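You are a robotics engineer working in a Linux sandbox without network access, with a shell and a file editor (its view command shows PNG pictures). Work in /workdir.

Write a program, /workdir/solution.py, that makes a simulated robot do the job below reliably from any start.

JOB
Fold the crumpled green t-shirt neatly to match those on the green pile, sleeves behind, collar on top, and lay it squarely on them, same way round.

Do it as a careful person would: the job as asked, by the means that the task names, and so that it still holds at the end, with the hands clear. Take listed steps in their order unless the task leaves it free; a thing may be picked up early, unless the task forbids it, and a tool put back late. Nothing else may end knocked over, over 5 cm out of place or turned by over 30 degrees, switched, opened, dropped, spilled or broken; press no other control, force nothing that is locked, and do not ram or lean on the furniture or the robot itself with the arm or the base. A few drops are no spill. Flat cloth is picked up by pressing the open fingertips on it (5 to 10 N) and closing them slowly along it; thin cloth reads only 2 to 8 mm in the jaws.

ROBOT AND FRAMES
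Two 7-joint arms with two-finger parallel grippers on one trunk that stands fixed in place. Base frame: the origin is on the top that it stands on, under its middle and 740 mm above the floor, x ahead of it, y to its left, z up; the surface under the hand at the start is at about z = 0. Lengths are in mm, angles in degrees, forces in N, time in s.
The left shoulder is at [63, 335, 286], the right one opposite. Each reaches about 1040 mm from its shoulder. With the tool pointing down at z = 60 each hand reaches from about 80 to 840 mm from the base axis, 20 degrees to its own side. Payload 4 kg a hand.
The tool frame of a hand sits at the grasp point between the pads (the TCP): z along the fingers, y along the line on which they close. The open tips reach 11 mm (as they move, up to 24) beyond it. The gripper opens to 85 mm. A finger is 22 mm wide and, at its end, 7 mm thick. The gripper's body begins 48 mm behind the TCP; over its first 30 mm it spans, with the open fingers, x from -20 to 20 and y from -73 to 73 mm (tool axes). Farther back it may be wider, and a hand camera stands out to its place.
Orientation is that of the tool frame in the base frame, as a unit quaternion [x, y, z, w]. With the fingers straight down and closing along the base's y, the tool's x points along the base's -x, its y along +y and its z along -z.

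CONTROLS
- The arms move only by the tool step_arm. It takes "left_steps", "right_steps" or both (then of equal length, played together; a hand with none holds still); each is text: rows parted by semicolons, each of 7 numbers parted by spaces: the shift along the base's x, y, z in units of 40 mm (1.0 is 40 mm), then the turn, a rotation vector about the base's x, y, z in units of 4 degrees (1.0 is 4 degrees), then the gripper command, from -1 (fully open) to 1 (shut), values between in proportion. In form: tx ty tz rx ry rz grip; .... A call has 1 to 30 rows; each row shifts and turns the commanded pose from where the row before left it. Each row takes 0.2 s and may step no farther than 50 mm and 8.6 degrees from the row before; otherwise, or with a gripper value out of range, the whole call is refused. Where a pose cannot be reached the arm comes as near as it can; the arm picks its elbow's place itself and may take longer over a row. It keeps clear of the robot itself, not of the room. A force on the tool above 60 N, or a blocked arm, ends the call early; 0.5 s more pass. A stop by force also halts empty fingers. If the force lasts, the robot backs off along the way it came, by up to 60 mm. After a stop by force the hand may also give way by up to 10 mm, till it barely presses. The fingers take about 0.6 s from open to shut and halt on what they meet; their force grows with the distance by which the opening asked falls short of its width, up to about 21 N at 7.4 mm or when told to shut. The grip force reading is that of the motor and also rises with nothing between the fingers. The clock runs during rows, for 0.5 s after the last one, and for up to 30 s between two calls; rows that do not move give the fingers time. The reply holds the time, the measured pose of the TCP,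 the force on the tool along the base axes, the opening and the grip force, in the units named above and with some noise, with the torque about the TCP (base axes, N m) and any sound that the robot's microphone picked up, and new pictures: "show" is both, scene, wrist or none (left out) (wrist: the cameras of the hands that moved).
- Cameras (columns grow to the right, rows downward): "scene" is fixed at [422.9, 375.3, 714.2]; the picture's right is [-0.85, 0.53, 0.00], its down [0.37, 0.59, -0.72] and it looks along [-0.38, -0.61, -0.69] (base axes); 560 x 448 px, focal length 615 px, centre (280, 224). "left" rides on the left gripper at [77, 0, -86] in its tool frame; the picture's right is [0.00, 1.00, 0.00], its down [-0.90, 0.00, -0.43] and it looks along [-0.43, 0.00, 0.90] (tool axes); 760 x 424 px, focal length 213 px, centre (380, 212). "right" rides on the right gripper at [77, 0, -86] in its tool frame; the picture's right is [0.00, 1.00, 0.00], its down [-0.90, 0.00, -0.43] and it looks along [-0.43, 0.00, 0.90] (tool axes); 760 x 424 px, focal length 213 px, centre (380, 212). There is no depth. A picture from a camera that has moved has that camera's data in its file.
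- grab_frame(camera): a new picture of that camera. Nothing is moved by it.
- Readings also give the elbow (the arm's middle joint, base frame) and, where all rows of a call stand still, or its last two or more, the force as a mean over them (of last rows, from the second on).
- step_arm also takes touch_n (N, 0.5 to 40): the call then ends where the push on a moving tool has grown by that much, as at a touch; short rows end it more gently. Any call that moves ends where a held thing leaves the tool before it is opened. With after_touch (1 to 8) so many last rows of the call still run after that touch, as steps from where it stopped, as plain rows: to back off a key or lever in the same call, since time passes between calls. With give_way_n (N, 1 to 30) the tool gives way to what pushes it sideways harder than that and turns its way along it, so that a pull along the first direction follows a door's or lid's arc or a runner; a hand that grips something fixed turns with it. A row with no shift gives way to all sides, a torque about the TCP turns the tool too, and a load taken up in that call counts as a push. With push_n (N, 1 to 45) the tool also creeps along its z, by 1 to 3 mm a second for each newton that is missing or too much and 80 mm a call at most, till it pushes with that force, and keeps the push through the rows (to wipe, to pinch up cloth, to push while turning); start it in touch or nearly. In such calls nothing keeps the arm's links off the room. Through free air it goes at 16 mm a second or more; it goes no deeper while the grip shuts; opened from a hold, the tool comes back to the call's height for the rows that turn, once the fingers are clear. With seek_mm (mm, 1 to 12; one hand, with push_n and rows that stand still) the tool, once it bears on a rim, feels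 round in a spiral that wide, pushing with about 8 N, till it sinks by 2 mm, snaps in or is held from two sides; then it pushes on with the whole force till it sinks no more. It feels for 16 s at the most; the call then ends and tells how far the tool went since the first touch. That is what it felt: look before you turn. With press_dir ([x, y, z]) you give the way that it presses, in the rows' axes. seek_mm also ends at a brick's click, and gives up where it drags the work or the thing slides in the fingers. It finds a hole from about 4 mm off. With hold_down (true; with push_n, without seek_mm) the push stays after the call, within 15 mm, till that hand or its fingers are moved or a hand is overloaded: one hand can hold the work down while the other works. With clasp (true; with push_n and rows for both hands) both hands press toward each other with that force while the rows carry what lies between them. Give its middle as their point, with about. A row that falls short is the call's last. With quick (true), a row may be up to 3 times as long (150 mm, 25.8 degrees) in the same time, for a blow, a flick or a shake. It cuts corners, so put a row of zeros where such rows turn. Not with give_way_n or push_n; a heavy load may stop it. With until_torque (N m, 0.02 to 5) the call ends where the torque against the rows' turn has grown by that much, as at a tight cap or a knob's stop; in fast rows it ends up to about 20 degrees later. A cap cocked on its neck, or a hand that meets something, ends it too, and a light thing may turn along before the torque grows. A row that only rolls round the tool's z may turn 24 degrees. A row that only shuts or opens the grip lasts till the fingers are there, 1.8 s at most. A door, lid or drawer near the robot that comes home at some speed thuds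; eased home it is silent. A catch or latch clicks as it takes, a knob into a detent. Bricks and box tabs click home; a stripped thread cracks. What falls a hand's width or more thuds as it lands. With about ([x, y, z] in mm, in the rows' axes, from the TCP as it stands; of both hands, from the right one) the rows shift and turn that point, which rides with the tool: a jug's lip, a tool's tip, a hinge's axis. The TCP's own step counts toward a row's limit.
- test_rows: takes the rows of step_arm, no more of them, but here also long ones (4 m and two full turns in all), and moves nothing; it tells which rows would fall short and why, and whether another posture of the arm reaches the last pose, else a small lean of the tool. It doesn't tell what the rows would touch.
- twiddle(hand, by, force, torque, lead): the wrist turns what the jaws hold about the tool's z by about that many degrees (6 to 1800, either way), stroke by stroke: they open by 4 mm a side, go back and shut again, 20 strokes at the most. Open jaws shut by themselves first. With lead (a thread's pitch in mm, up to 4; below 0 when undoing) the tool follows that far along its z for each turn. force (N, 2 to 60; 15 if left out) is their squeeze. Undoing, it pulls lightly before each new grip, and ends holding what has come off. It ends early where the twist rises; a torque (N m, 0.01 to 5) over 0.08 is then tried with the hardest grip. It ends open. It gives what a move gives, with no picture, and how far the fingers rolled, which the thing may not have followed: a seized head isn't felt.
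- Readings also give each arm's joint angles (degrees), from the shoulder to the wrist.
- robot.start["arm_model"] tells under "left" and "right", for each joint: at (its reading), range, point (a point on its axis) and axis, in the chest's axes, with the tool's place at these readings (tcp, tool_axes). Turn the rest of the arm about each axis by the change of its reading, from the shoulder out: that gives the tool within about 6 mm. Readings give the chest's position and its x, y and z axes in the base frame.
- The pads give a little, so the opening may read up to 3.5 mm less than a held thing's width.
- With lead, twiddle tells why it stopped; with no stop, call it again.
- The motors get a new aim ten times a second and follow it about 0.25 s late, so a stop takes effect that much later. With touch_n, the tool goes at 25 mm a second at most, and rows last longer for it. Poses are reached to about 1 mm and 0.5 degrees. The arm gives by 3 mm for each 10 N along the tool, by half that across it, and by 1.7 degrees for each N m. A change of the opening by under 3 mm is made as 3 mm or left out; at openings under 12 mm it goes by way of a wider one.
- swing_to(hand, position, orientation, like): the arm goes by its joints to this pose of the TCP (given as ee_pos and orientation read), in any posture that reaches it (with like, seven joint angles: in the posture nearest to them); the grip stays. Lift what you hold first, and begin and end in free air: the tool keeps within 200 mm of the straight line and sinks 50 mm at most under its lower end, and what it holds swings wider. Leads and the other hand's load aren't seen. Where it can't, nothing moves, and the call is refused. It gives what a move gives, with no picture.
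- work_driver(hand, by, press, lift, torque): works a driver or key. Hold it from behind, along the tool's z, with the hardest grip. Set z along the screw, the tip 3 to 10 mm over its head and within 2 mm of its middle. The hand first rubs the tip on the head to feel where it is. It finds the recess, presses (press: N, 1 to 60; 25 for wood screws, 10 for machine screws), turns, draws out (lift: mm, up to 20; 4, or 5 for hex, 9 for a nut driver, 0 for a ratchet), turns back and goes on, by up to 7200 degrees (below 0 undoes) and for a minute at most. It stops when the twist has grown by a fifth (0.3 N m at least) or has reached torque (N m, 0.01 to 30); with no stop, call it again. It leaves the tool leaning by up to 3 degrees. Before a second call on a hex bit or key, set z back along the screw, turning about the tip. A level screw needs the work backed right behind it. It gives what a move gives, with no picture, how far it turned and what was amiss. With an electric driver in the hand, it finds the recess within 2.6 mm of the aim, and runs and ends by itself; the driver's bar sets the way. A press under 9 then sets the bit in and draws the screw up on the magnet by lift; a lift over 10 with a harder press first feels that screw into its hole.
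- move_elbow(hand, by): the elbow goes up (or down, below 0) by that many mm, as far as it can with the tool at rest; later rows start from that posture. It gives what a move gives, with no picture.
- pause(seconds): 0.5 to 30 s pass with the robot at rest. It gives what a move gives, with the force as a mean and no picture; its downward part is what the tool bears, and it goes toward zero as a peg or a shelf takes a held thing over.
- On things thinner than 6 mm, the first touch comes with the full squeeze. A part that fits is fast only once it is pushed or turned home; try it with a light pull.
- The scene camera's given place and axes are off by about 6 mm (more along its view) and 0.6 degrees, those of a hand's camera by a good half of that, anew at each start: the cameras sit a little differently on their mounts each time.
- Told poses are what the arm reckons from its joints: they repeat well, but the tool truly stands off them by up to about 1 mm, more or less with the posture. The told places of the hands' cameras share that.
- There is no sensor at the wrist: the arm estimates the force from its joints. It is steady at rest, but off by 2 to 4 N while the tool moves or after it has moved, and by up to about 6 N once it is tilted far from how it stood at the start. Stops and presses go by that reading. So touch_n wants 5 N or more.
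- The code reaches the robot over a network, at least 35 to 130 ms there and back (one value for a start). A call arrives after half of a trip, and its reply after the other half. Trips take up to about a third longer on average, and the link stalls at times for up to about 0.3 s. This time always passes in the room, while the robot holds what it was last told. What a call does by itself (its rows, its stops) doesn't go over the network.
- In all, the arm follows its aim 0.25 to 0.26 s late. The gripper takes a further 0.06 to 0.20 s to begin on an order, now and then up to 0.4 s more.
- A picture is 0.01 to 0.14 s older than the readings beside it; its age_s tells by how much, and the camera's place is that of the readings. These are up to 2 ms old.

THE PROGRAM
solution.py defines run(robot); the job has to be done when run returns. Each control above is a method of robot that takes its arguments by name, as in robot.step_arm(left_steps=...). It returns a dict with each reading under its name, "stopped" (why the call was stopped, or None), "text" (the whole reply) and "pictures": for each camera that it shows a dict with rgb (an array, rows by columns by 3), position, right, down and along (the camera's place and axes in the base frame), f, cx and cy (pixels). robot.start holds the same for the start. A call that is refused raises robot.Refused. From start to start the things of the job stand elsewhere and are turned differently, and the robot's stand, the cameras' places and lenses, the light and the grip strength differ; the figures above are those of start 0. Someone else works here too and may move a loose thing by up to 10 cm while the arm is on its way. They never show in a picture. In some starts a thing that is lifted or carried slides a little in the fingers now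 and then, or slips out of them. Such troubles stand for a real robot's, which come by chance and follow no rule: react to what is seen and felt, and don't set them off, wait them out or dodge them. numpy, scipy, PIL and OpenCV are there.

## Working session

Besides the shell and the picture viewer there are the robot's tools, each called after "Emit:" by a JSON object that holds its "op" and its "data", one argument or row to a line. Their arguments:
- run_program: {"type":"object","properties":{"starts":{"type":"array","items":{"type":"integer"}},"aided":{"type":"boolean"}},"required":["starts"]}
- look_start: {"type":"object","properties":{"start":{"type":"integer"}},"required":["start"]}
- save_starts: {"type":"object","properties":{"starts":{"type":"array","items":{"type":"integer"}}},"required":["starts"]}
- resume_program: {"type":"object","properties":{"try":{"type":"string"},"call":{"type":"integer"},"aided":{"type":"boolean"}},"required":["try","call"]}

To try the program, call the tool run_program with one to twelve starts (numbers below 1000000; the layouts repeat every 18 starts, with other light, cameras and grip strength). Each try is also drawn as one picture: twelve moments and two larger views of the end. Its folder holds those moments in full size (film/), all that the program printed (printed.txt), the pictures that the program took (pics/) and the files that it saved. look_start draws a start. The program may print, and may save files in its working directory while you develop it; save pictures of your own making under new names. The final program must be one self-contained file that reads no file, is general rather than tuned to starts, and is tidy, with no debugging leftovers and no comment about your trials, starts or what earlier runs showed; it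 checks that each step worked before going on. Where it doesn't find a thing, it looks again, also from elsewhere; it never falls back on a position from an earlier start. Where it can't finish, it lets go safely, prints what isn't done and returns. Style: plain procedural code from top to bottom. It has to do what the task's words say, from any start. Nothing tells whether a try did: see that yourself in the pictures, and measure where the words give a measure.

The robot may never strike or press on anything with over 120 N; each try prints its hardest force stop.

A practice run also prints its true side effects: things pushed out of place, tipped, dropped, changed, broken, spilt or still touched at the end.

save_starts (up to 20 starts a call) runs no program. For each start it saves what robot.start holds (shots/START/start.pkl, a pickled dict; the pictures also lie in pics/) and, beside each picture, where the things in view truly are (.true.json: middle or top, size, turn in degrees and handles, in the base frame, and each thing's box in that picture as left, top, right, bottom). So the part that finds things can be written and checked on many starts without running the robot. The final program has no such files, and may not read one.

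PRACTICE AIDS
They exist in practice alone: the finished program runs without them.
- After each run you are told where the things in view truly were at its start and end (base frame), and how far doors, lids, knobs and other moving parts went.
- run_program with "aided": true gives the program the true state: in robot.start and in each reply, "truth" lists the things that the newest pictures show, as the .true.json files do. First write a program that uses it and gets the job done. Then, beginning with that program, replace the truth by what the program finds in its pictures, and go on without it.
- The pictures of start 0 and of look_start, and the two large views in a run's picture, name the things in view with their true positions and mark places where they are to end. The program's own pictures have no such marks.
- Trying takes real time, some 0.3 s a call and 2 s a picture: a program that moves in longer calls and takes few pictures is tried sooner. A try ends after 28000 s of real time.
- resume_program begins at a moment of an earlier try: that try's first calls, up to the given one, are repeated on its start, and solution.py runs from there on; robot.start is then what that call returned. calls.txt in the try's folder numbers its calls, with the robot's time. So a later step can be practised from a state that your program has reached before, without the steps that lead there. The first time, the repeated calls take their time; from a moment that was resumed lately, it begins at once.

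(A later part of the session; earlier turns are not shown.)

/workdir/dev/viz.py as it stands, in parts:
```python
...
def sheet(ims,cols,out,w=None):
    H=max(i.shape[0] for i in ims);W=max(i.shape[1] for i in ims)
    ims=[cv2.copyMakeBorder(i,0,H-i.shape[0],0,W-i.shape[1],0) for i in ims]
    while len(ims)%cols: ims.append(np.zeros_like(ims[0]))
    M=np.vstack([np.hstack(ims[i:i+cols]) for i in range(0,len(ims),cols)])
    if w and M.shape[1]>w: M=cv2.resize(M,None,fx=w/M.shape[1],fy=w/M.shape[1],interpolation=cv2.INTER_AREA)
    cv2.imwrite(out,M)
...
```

Emit:
{"op": "run_program", "data": {
  "starts": [0,15,17],
  "aided": true
}}

```text
start 0: the program ran to its end; ended at 35 s after 10 calls; force stops 0; side effects: none; picture: runs/004_start0/film.png
truly, at the start (base frame, mm): green t-shirt middle [295.0, -144.0, 22.0], its own corners (two of the hem, then the upper outer ends) [[233.0, -182.0, 17.0], [240.0, -151.0, 2.0], [294.0, -173.0, 1.0], [255.0, -35.0, 1.0]], the middle of its top edge [331.0, -133.0, 4.0], 23% lying open; folded green t-shirt middle [284.0, -482.0, 51.0], turned -90.0 degrees; folded green t-shirt middle [279.0, -481.0, 30.0], turned -89.0 degrees; folded green t-shirt middle [285.0, -487.0, 10.0], turned -91.0 degrees; folded purple t-shirt middle [554.0, -346.0, 30.0], turned -89.0 degrees; folded purple t-shirt middle [560.0, -352.0, 10.0], turned -91.0 degrees; peg basket middle [575.0, 210.0, 25.0], turned -90.0 degrees
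truly, at the end (base frame, mm): green t-shirt middle [379.0, -169.0, 28.0], its own corners (two of the hem, then the upper outer ends) [[387.0, -220.0, 5.0], [385.0, -135.0, 1.0], [348.0, -129.0, 1.0], [329.0, -218.0, 7.0]], the middle of its top edge [354.0, -207.0, 9.0], 21% lying open; folded purple t-shirt middle [554.0, -346.0, 30.0], turned -89.0 degrees; folded purple t-shirt middle [560.0, -352.0, 10.0], turned -91.0 degrees
[4s t=5.9] pressed: l [208. -79.  37.] gap 40.0 F [-1.5 -0.9 -0.4] gf 0.0 r [ 400. -450.  350.] gap 85.2 F [ 0.7 -0.8  0.9] gf 0.0 
[45s t=17.9] shut: l [208. -80.  28.] gap 5.2 F [-1.4  1.8  6.9] gf 3.0 r [ 400. -450.  350.] gap 85.2 F [ 0.7 -0.7  0.7] gf 0.0 
[68s t=24.3] lift: l [399.  51. 646.] gap 2.8 F [-1.   0.5 -0.7] gf 21.0 r [ 400. -400.  300.] gap 85.2 F [ 0.   1.5 -1.8] gf 0.1 
{'name': 'green t-shirt', 'centre': [427.0, 50.0, 437.0], 'corners': [[414.0, 137.0, 304.0], [373.0, 67.0, 259.0], [453.0, -38.0, 403.0], [500.0, 18.0, 350.0]], 'top_z': 645.0, 'own_corners': [[423.0, 8.0, 403.0], [439.0, 59.0, 255.0], [411.0, 58.0, 250.0], [383.0, 50.0, 583.0]], 'lies_open': 0.12, 'neck': [398.0, -5.0, 430.0]}
[77s t=27.1] laid: l [ 349. -132.  555.] gap 2.8 F [-1.8  1.1 -1.1] gf 20.5 r [ 400. -437.  338.] gap 85.2 F [-0.7  2.1 -0.9] gf 0.0 
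{'name': 'green t-shirt', 'centre': [379.0, -169.0, 28.0], 'corners': [[348.0, -48.0, 8.0], [292.0, -136.0, 2.0], [367.0, -295.0, 8.0], [463.0, -142.0, 2.0]], 'top_z': 93.0, 'own_corners': [[387.0, -220.0, 5.0], [385.0, -135.0, 1.0], [348.0, -129.0, 1.0], [329.0, -218.0, 7.0]], 'lies_open': 0.21, 'neck': [354.0, -207.0, 9.0]}
[88s t=34.9] end: l [430.  90. 430.] gap 85.2 F [-1.4  0.8 -0.9] gf 0.0 r [ 430. -259.  430.] gap 85.2 F [-0.4 -0.9  0.2] gf 0.2

start 15: the program ran to its end; ended at 26 s after 10 calls; force stops 0; side effects: none; picture: runs/004_start15/film.png
truly, at the start (base frame, mm): green t-shirt middle [295.0, -155.0, 22.0], its own corners (two of the hem, then the upper outer ends) [[245.0, -207.0, 17.0], [244.0, -175.0, 2.0], [302.0, -183.0, 1.0], [228.0, -59.0, 1.0]], the middle of its top edge [327.0, -134.0, 4.0], 23% lying open; folded green t-shirt middle [284.0, -482.0, 51.0], turned -90.0 degrees; folded purple t-shirt middle [554.0, -346.0, 30.0], turned -89.0 degrees; folded green t-shirt middle [279.0, -481.0, 30.0], turned -89.0 degrees; folded green t-shirt middle [285.0, -487.0, 10.0], turned -91.0 degrees; folded purple t-shirt middle [560.0, -352.0, 10.0], turned -91.0 degrees; peg basket middle [575.0, 210.0, 25.0], turned -90.0 degrees
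truly, at the end (base frame, mm): green t-shirt middle [375.0, -131.0, 32.0], its own corners (two of the hem, then the upper outer ends) [[327.0, -129.0, 17.0], [323.0, -126.0, 5.0], [383.0, -229.0, 3.0], [287.0, -88.0, 2.0]], the middle of its top edge [377.0, -96.0, 2.0], 17% lying open; folded purple t-shirt middle [554.0, -346.0, 30.0], turned -89.0 degrees; folded purple t-shirt middle [560.0, -352.0, 10.0], turned -91.0 degrees
[9s t=5.5] pressed: l [ 260. -197.   40.] gap 40.0 F [0.6 0.3 2. ] gf 0.1 r [ 400. -450.  350.] gap 85.1 F [-0.8 -0.9 -2.8] gf 0.1 
[29s t=9.4] shut: l [ 261. -198.   35.] gap 8.4 F [0.  1.7 7. ] gf 22.1 r [ 400. -450.  350.] gap 85.1 F [-0.8 -0.8 -3. ] gf 0.0 
[57s t=16.0] lift: l [399.  51. 646.] gap 7.6 F [ 0.2  1.  -1.1] gf 19.7 r [ 400. -400.  300.] gap 85.1 F [-2.   1.3 -1.3] gf 0.1 
{'name': 'green t-shirt', 'centre': [450.0, 62.0, 483.0], 'corners': [[381.0, 114.0, 406.0], [381.0, 63.0, 575.0], [487.0, -17.0, 360.0], [516.0, 97.0, 334.0]], 'top_z': 655.0, 'own_corners': [[410.0, 52.0, 614.0], [407.0, 54.0, 572.0], [443.0, 0.0, 361.0], [377.0, 99.0, 349.0]], 'lies_open': 0.12, 'neck': [472.0, 87.0, 323.0]}
[66s t=18.7] laid: l [ 348. -137.  551.] gap 7.6 F [-0.2  1.  -1.6] gf 18.9 r [ 401. -442.  342.] gap 85.1 F [-1.3  1.2 -0.8] gf 0.0 
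{'name': 'green t-shirt', 'centre': [375.0, -131.0, 32.0], 'corners': [[420.0, -69.0, 54.0], [281.0, -92.0, 15.0], [330.0, -201.0, 5.0], [417.0, -214.0, 7.0]], 'top_z': 98.0, 'own_corners': [[327.0, -129.0, 17.0], [323.0, -126.0, 5.0], [383.0, -229.0, 3.0], [287.0, -88.0, 2.0]], 'lies_open': 0.17, 'neck': [377.0, -96.0, 2.0]}
[79s t=26.3] end: l [430.  90. 430.] gap 85.1 F [ 0.4  0.7 -0.8] gf 0.0 r [ 430. -259.  430.] gap 85.1 F [-1.8  0.  -1.6] gf 0.0

start 17: the program ran to its end; ended at 30 s after 10 calls; force stops 0; side effects: none; picture: runs/004_start17/film.png
truly, at the start (base frame, mm): green t-shirt middle [343.0, -76.0, 22.0], its own corners (two of the hem, then the upper outer ends) [[286.0, -119.0, 17.0], [290.0, -88.0, 2.0], [346.0, -104.0, 1.0], [293.0, 30.0, 1.0]], the middle of its top edge [379.0, -61.0, 4.0], 23% lying open; folded green t-shirt middle [334.0, -482.0, 51.0], turned -90.0 degrees; folded green t-shirt middle [329.0, -481.0, 30.0], turned -89.0 degrees; folded green t-shirt middle [335.0, -487.0, 10.0], turned -91.0 degrees; folded purple t-shirt middle [604.0, -346.0, 30.0], turned -89.0 degrees; folded purple t-shirt middle [610.0, -352.0, 10.0], turned -91.0 degrees; peg basket middle [625.0, 210.0, 25.0], turned -90.0 degrees
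truly, at the end (base frame, mm): green t-shirt middle [369.0, -107.0, 23.0], its own corners (two of the hem, then the upper outer ends) [[246.0, -169.0, 2.0], [313.0, -116.0, 2.0], [446.0, -50.0, 1.0], [319.0, -77.0, 1.0]], the middle of its top edge [419.0, -37.0, 7.0], 27% lying open; folded purple t-shirt middle [604.0, -346.0, 30.0], turned -89.0 degrees; folded green t-shirt middle [334.0, -482.0, 51.0], turned -90.0 degrees
[5s t=4.9] pressed: l [436. -95.  35.] gap 40.3 F [-0.7 -0.4  0.8] gf 0.0 r [ 400. -450.  350.] gap 85.1 F [ 0.6 -1.2 -0.4] gf 0.0 
[31s t=13.1] shut: l [436. -96.  28.] gap 4.2 F [-0.3 -1.9  7.2] gf 42.9 r [ 400. -450.  350.] gap 85.1 F [ 0.6 -1.2 -0.5] gf 0.0 
[54s t=19.5] lift: l [399.  51. 646.] gap 4.2 F [-1.6  1.3  0.2] gf 41.8 r [ 400. -400.  300.] gap 85.1 F [ 0.7 -1.9 -0.3] gf 0.0 
{'name': 'green t-shirt', 'centre': [391.0, 48.0, 435.0], 'corners': [[440.0, 112.0, 519.0], [331.0, 62.0, 333.0], [352.0, -20.0, 257.0], [450.0, 38.0, 289.0]], 'top_z': 642.0, 'own_corners': [[348.0, 26.0, 218.0], [386.0, 79.0, 295.0], [435.0, 77.0, 554.0], [401.0, 116.0, 325.0]], 'lies_open': 0.1, 'neck': [423.0, 91.0, 562.0]}
[62s t=22.3] laid: l [ 348. -132.  554.] gap 4.2 F [-0.2  0.8 -0.6] gf 41.5 r [ 400. -438.  338.] gap 85.1 F [ 1.2 -0.4  0.1] gf 0.1 
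{'name': 'green t-shirt', 'centre': [369.0, -107.0, 23.0], 'corners': [[491.0, 0.0, 11.0], [239.0, -163.0, 5.0], [298.0, -223.0, 2.0], [507.0, -21.0, 9.0]], 'top_z': 74.0, 'own_corners': [[246.0, -169.0, 2.0], [313.0, -116.0, 2.0], [446.0, -50.0, 1.0], [319.0, -77.0, 1.0]], 'lies_open': 0.27, 'neck': [419.0, -37.0, 7.0]}
[74s t=30.0] end: l [430.  90. 430.] gap 85.1 F [-0.5 -1.1  0.2] gf 0.1 r [ 430. -260.  430.] gap 85.1 F [-1.  -1.  -0.1] gf 0.1
```

```bash
cd /workdir; ls runs
```

```text
002_start1
003_start0
004_start0
004_start15
004_start17
```

```bash
cd /workdir; ls runs/004_start0/pics | grep png; python3 - <<'E'
import sys; sys.path.insert(0,'dev')
from viz import *
ims=[]
for s in (0,15,17):
    f=sorted(glob.glob(f'runs/004_start{s}/pics/*right.png'))[1]
    ims.append(cv2.imread(f)); ims.append(cv2.imread(f.replace('right','scene')))
sheet(ims,2,'v/a.png')
E
```

```text
000_left.png
000_right.png
000_scene.png
008_left.png
008_right.png
008_scene.png
013_left.png
013_right.png
```

View /workdir/v/a.png

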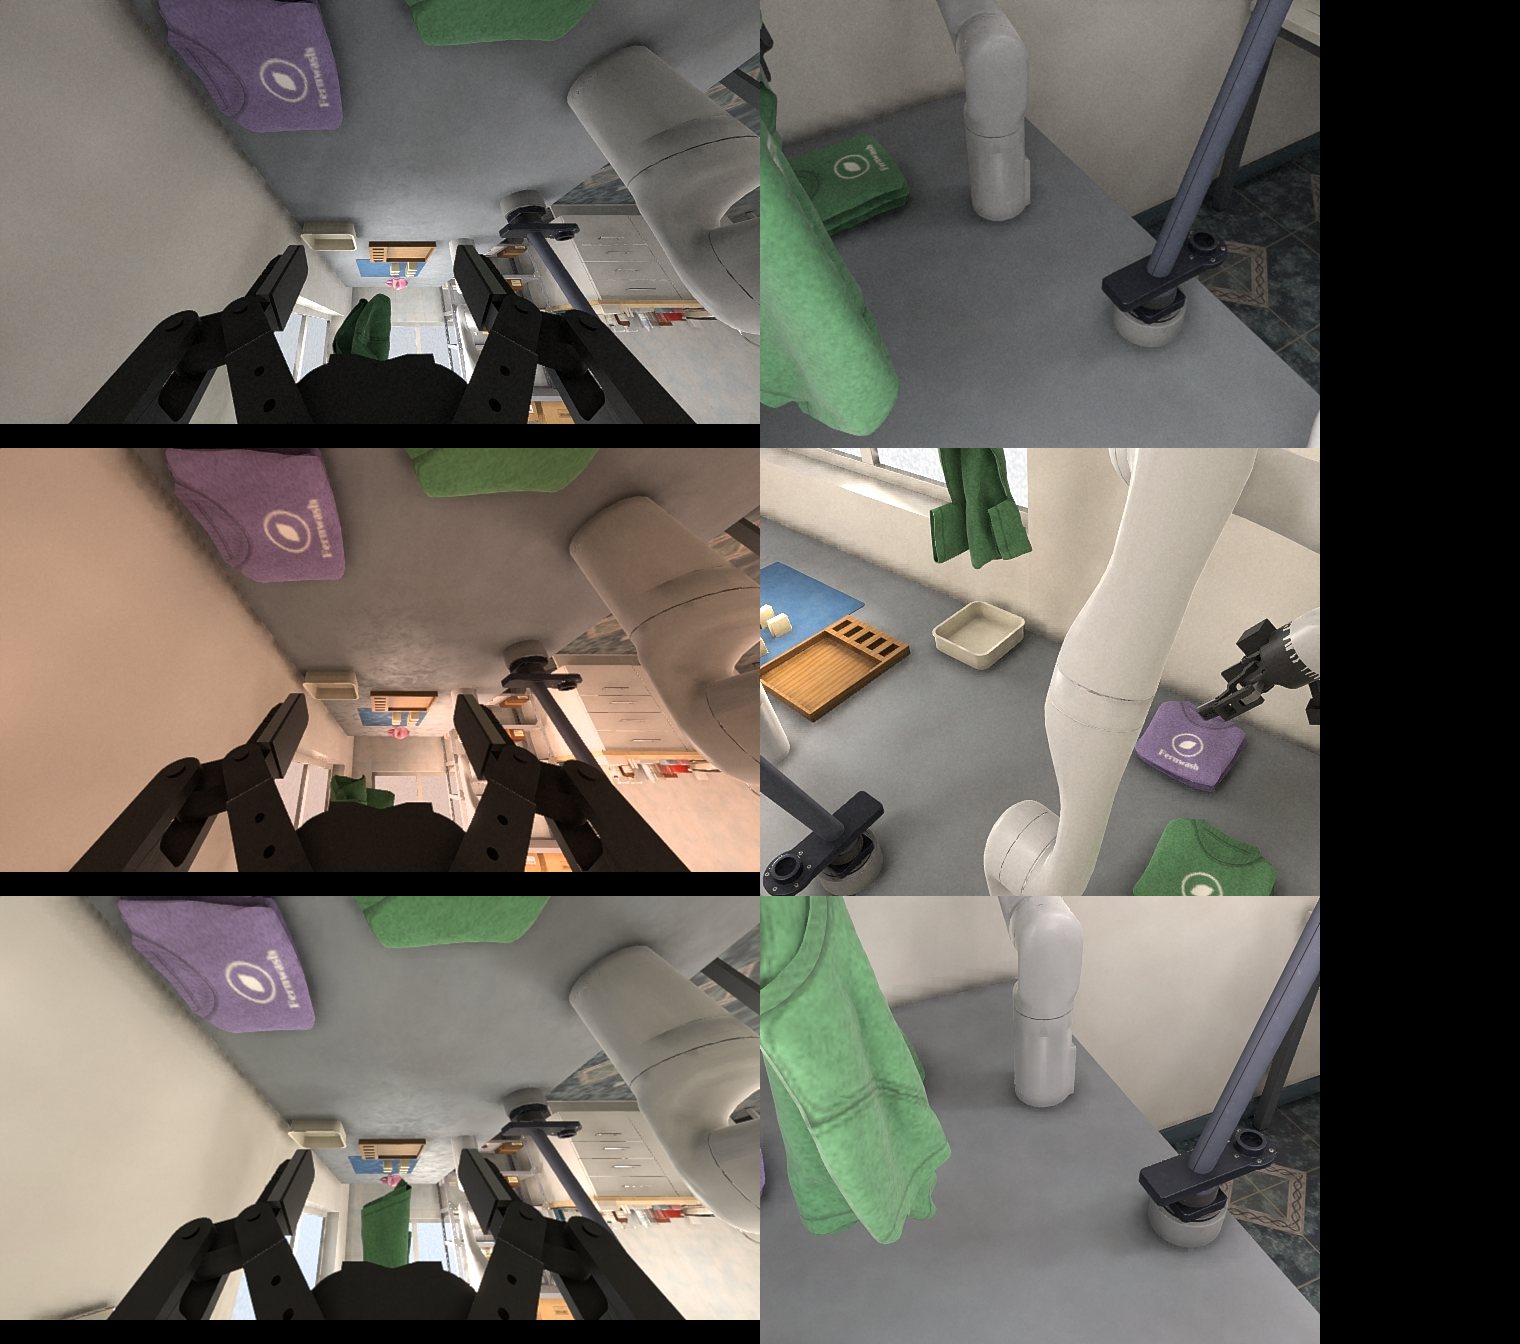

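```bash
cd /workdir; cat > dev/base.py <<'E'
import math, time, json, pickle
import numpy as np
import cv2
from scipy import ndimage as ndi
from scipy.spatial.transform import Rotation as Rot

HANDS = ("left", "right")
SIDE = {"left": 1, "right": -1}
OTHER = {"left": "right", "right": "left"}
DOWN = Rot.from_quat([0, 1, 0, 0])
S = {}

def unit(v):
    v = np.asarray(v, float)
    return v / max(np.linalg.norm(v), 1e-9)

def heading(a): return np.array([math.cos(math.radians(a)), math.sin(math.radians(a))])
def bearing(v): return math.degrees(math.atan2(v[1], v[0]))
def wrap(a): return (a + 180) % 360 - 180

def tool(yaw=0.0, pitch=0.0, roll=0.0):
    """Fingers down; pitch>0 swings the fingertips toward the hand's +x (forward), then turned by yaw about the vertical."""
    return Rot.from_euler("z", yaw, degrees=True) * Rot.from_euler("y", -pitch, degrees=True) * Rot.from_euler("x", roll, degrees=True) * DOWN

def shoulder(h): return np.array([61.0, 333.0 * SIDE[h], 286.0])

def in_reach(h, p, R):
    z = R.apply([0, 0, 1.0])
    w = np.asarray(p, float) - 309.5 * z - shoulder(h)
    d = np.linalg.norm(w)
    if not 262 < d < 712: return False
    e = math.asin(w[2] / d) - math.acos((d * d + 314 ** 2 - 421 ** 2) / (2 * d * 314))
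    fore = np.array([*(unit(w[:2]) * math.cos(e)), math.sin(e)])
    return fore @ z > math.cos(math.radians(108))

def leaned(h, p, R):
    out = unit((np.asarray(p, float) - shoulder(h))[:2])
    axis = np.array([out[1], -out[0], 0])
    for a in sorted(range(-50, 91, 2), key=abs):
        Q = Rot.from_rotvec(axis * math.radians(a)) * R
        if in_reach(h, p, Q): return Q
    return R

def init(robot):
    S["robot"] = robot
    S["r"] = robot.start
    S["grip"] = {h: (-1.0 if robot.start[h + "_finger_gap"] > 80 else (1.0 if robot.start[h + "_finger_gap"] < 15 else 1 - robot.start[h + "_finger_gap"] / 42.5)) for h in HANDS}
    S["t0"] = time.time()
    S["n"] = 0
    S["aim"] = {h: ori(h) for h in HANDS}

def pos(h): return np.array(S["r"][h + "_ee_pos"], float)
def ori(h): return Rot.from_quat(S["r"][h + "_orientation"])
def gap(h): return S["r"][h + "_finger_gap"]
def force(h): return np.array(S["r"][h + "_wrist_force"], float)
def opening(mm): return float(np.clip(1 - mm / 42.5, -1, 1))

def log(tag):
    r = S["r"]
    print(f"[{time.time()-S['t0']:.0f}s t={r['t']:.1f}] {tag}:", *[f"{h[0]} {np.round(pos(h))} gap {gap(h)} Fz {force(h)[2]}" for h in HANDS], r["stopped"] or "", flush=True)

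def extra():
    return [l for l in S["r"]["text"].split("\n") if not l.startswith(("t:", "left_", "right_", "chest", "pictures", "left joints allow", "right joints allow"))]

def play(rows, **kw):
    n = max(len(v) for v in rows.values())
    for i in range(0, n, 30):
        args = {h + "_steps": "; ".join(" ".join(f"{x:.4f}" for x in row) for row in v[i:i + 30]) for h, v in rows.items()}
        k = dict(kw)
        if i + 30 < n: k.pop("show", None)
        S["r"] = S["robot"].step_arm(**args, **k)
        if S["r"]["stopped"]: break
    for h, v in rows.items(): S["grip"][h] = v[-1][6]
    return S["r"]

def path_rows(paths, speed=40.0, turn=8.0, hold=0):
    """paths: hand -> list of (position, rotation, grip); None keeps the value."""
    cur = {h: (pos(h), ori(h), S["grip"][h]) for h in paths}
    rows = {h: [] for h in paths}
    for k in range(max(len(p) for p in paths.values())):
        nxt = {}
        for h, p in paths.items():
            w = list(p[min(k, len(p) - 1)]) + [None, None]
            q = cur[h][0] if w[0] is None else np.array(w[0], float)
            if w[1] is not None: S["aim"][h] = w[1]
            nxt[h] = (q, leaned(h, q, S["aim"][h]), cur[h][2] if w[2] is None else w[2])
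        rv = {h: np.degrees((nxt[h][1] * cur[h][1].inv()).as_rotvec()) for h in paths}
        n = max(max(np.linalg.norm(nxt[h][0] - cur[h][0]) / speed, np.linalg.norm(rv[h]) / turn) for h in paths)
        n = max(1, math.ceil(n - 1e-6))
        for h in paths:
            for i in range(n):
                g = cur[h][2] + (nxt[h][2] - cur[h][2]) * (i + 1) / n
                rows[h].append([*((nxt[h][0] - cur[h][0]) / n / 40), *(rv[h] / n / 4), g])
        cur = nxt
    for h in paths:
        rows[h] += [[0] * 6 + [cur[h][2]]] * hold
    return rows, cur

def move(left=None, right=None, speed=45.0, turn=8.0, hold=0, **kw):
    paths = {h: (p if isinstance(p, list) else [p]) for h, p in (("left", left), ("right", right)) if p is not None}
    rows, end = path_rows(paths, speed, turn, hold)
    play(rows, **kw)
    if "touch_n" not in kw and max(np.linalg.norm(end[h][0] - pos(h)) for h in paths) > 8:
        print("MISSED", {h: (np.round(end[h][0]), np.round(pos(h)), S["r"][h + "_joint angles"]) for h in paths}, extra())
    return S["r"]

def shirt_truth(r=None):
    t = (r or S["r"]).get("truth")
    for o in t or []:
        if o["name"] == "green t-shirt": return o

def tr():
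    t = shirt_truth()
    if t: print("   truth", t["own_corners"], "neck", t["neck"], "open", t["lies_open"], "top", t["top_z"])

def ray_hit(p, u, v, z=0.0):
    d = np.asarray(p["along"]) + np.asarray(p["right"]) * (u - p["cx"]) / p["f"] + np.asarray(p["down"]) * (v - p["cy"]) / p["f"]
    o = np.asarray(p["position"])
    return o + d * (z - o[2]) / d[2]

def project(p, P):
    d = np.asarray(P, float) - np.asarray(p["position"])
    w = np.maximum(d @ np.asarray(p["along"]), 1e-3)
    return p["cx"] + p["f"] * (d @ np.asarray(p["right"])) / w, p["cy"] + p["f"] * (d @ np.asarray(p["down"])) / w

RES = 2.0
XS, YS = np.arange(40, 760, RES), np.arange(-800, 640, RES)
GX, GY = np.meshgrid(XS, YS, indexing="ij")
FINGERS = [np.array([(0, 424), (60, 424), (160, 300), (230, 285), (282, 238), (314, 238), (314, 345), (446, 345), (446, 238), (478, 238), (530, 285), (600, 300), (700, 424)])]

def top_view(p, z=3.0):
    u, v = project(p, np.dstack([GX, GY, np.full_like(GX, z)]))
    u, v = (u - .5).astype(np.float32), (v - .5).astype(np.float32)
    ok = np.full(p["rgb"].shape[:2], 1, np.uint8)
    cv2.fillPoly(ok, FINGERS, 0)
    return cv2.remap(p["rgb"], u, v, cv2.INTER_LINEAR), cv2.remap(ok, u, v, cv2.INTER_NEAREST) > 0

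def is_green(rgb):
    f = cv2.GaussianBlur(rgb.astype(np.float32), (0, 0), .7) + 3
    return f[..., 1] > 1.13 * np.maximum(f[..., 0], f[..., 2])

def shirt_mask(pics, ymin):
    votes = np.ones(GX.shape, bool); seen = np.zeros(GX.shape, bool)
    for p in pics:
        rgb, ok = top_view(p)
        votes &= is_green(rgb) | ~ok
        seen |= ok
    m = ndi.binary_opening(votes & seen & (GY > ymin), iterations=1)
    lab, n = ndi.label(m)
    k = 1 + np.argmax(ndi.sum(m, lab, range(1, n + 1)))
    return ndi.binary_fill_holes(lab == k)

def pick_yaw(h, a, prefer=None):
    """yaw congruent to a modulo 180 that suits the hand"""
    prefer = (40 * SIDE[h]) if prefer is None else prefer
    return prefer + (a - prefer + 90) % 180 - 90

def pinch(targets, width=40, press=6):
    """targets: hand -> (xy, yaw)"""
    move(**{h: [((*t[0], 110), tool(t[1]), opening(width)), ((*t[0], 48),)] for h, t in targets.items()})
    for h, t in targets.items():
        move(**{h: ((*t[0], 18),)}, speed=5, touch_n=press)
    log("pressed")
    play({h: [[0]*6 + [g] for g in np.linspace(opening(width), 1, 5)[1:]] + [[0]*6 + [1]] * 1 for h in targets})
    log("shut")
E
cat > dev/e3.py <<'E'
def pile_truth():
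    return [o for o in S["robot"].start["truth"] if o["name"] == "folded green t-shirt"][0]["centre"]

def tip_of(m, frm, inset=18):
    P = np.c_[GX[m], GY[m]]
    d = np.linalg.norm(P - frm, axis=1)
    tip = P[d > d.max() - 3].mean(0)
    near = P[np.linalg.norm(P - tip, axis=1) < 40]
    inward = unit(near.mean(0) - tip)
    return tip + inward * inset, bearing(inward)

def run(robot):
    init(robot)
    g = pile_truth(); X = g[0] + 20; Y = g[1] + 440; ymin = g[1] + 115
    r = move(left=((X + 110, Y + 90, 400), tool(0, -10), -1), right=((X + 110, Y - 240, 400), tool(0, -10), -1), show="wrist")
    m = shirt_mask(r["pictures"].values(), ymin); tr()
    c = np.array([GX[m].mean(), GY[m].mean()])
    p, a = tip_of(m, c)
    print("tip", p, a)
    h = "left"
    move(right=((X + 100, Y - 380, 300), tool(0)))
    pinch({h: (p, pick_yaw(h, a))})
    for k in range(2):
        s = SIDE[h]; o = OTHER[h]
        move(**{h: [((*pos(h)[:2], 200),), ((X, Y - s * 60, 420),), ((X, Y - s * 190, 540),), ((X, Y - s * 160, 460),), ((X, Y + s * 50, 230),), ((X, Y + s * 290, 70),)],
                o: [((X + 100, Y - s * 380, 300), tool(0), -1)]})
        log("laid")
        r = move(**{o: ((X + 110, Y - s * 100, 330), tool(0, -10))}, show="wrist"); tr()
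        m = shirt_mask([r["pictures"][o]], ymin)
        p, a = tip_of(m, pos(h)[:2])
        print("tip", p, a, "length", np.linalg.norm(p - pos(h)[:2]))
        pinch({o: (p, pick_yaw(o, a))})
        if k == 0:
            move(**{h: [(None, None, opening(50)), (None,), (None,), ((*pos(h)[:2], 250),)]})
        h = o
    L = np.linalg.norm((pos("left") - pos("right"))[:2])
    def both(x, z, w=L): return {h: ((x, Y + SIDE[h] * w / 2, z),) for h in HANDS}
    def seq(*ws): return {h: [w[h] for w in ws] for h in HANDS}
    move(**seq(both(X, 200), both(X + 150, 380)), hold=2, show="both"); log("up"); tr()
    move(**seq(both(X + 130, 250), both(X - 110, 60)))
    log("down")
    move(**{h: [(None, None, opening(50)), (None,), (None,), ((*pos(h)[:2], 200),)] for h in HANDS})
    r = move(left=((X + 110, Y + 170, 400), tool(0, -10), -1), right=((X + 110, Y - 170, 400), tool(0, -10), -1), show="wrist"); tr()
    log("end")
E
cat dev/base.py dev/e3.py > solution.py
```

```text
(no output)
```

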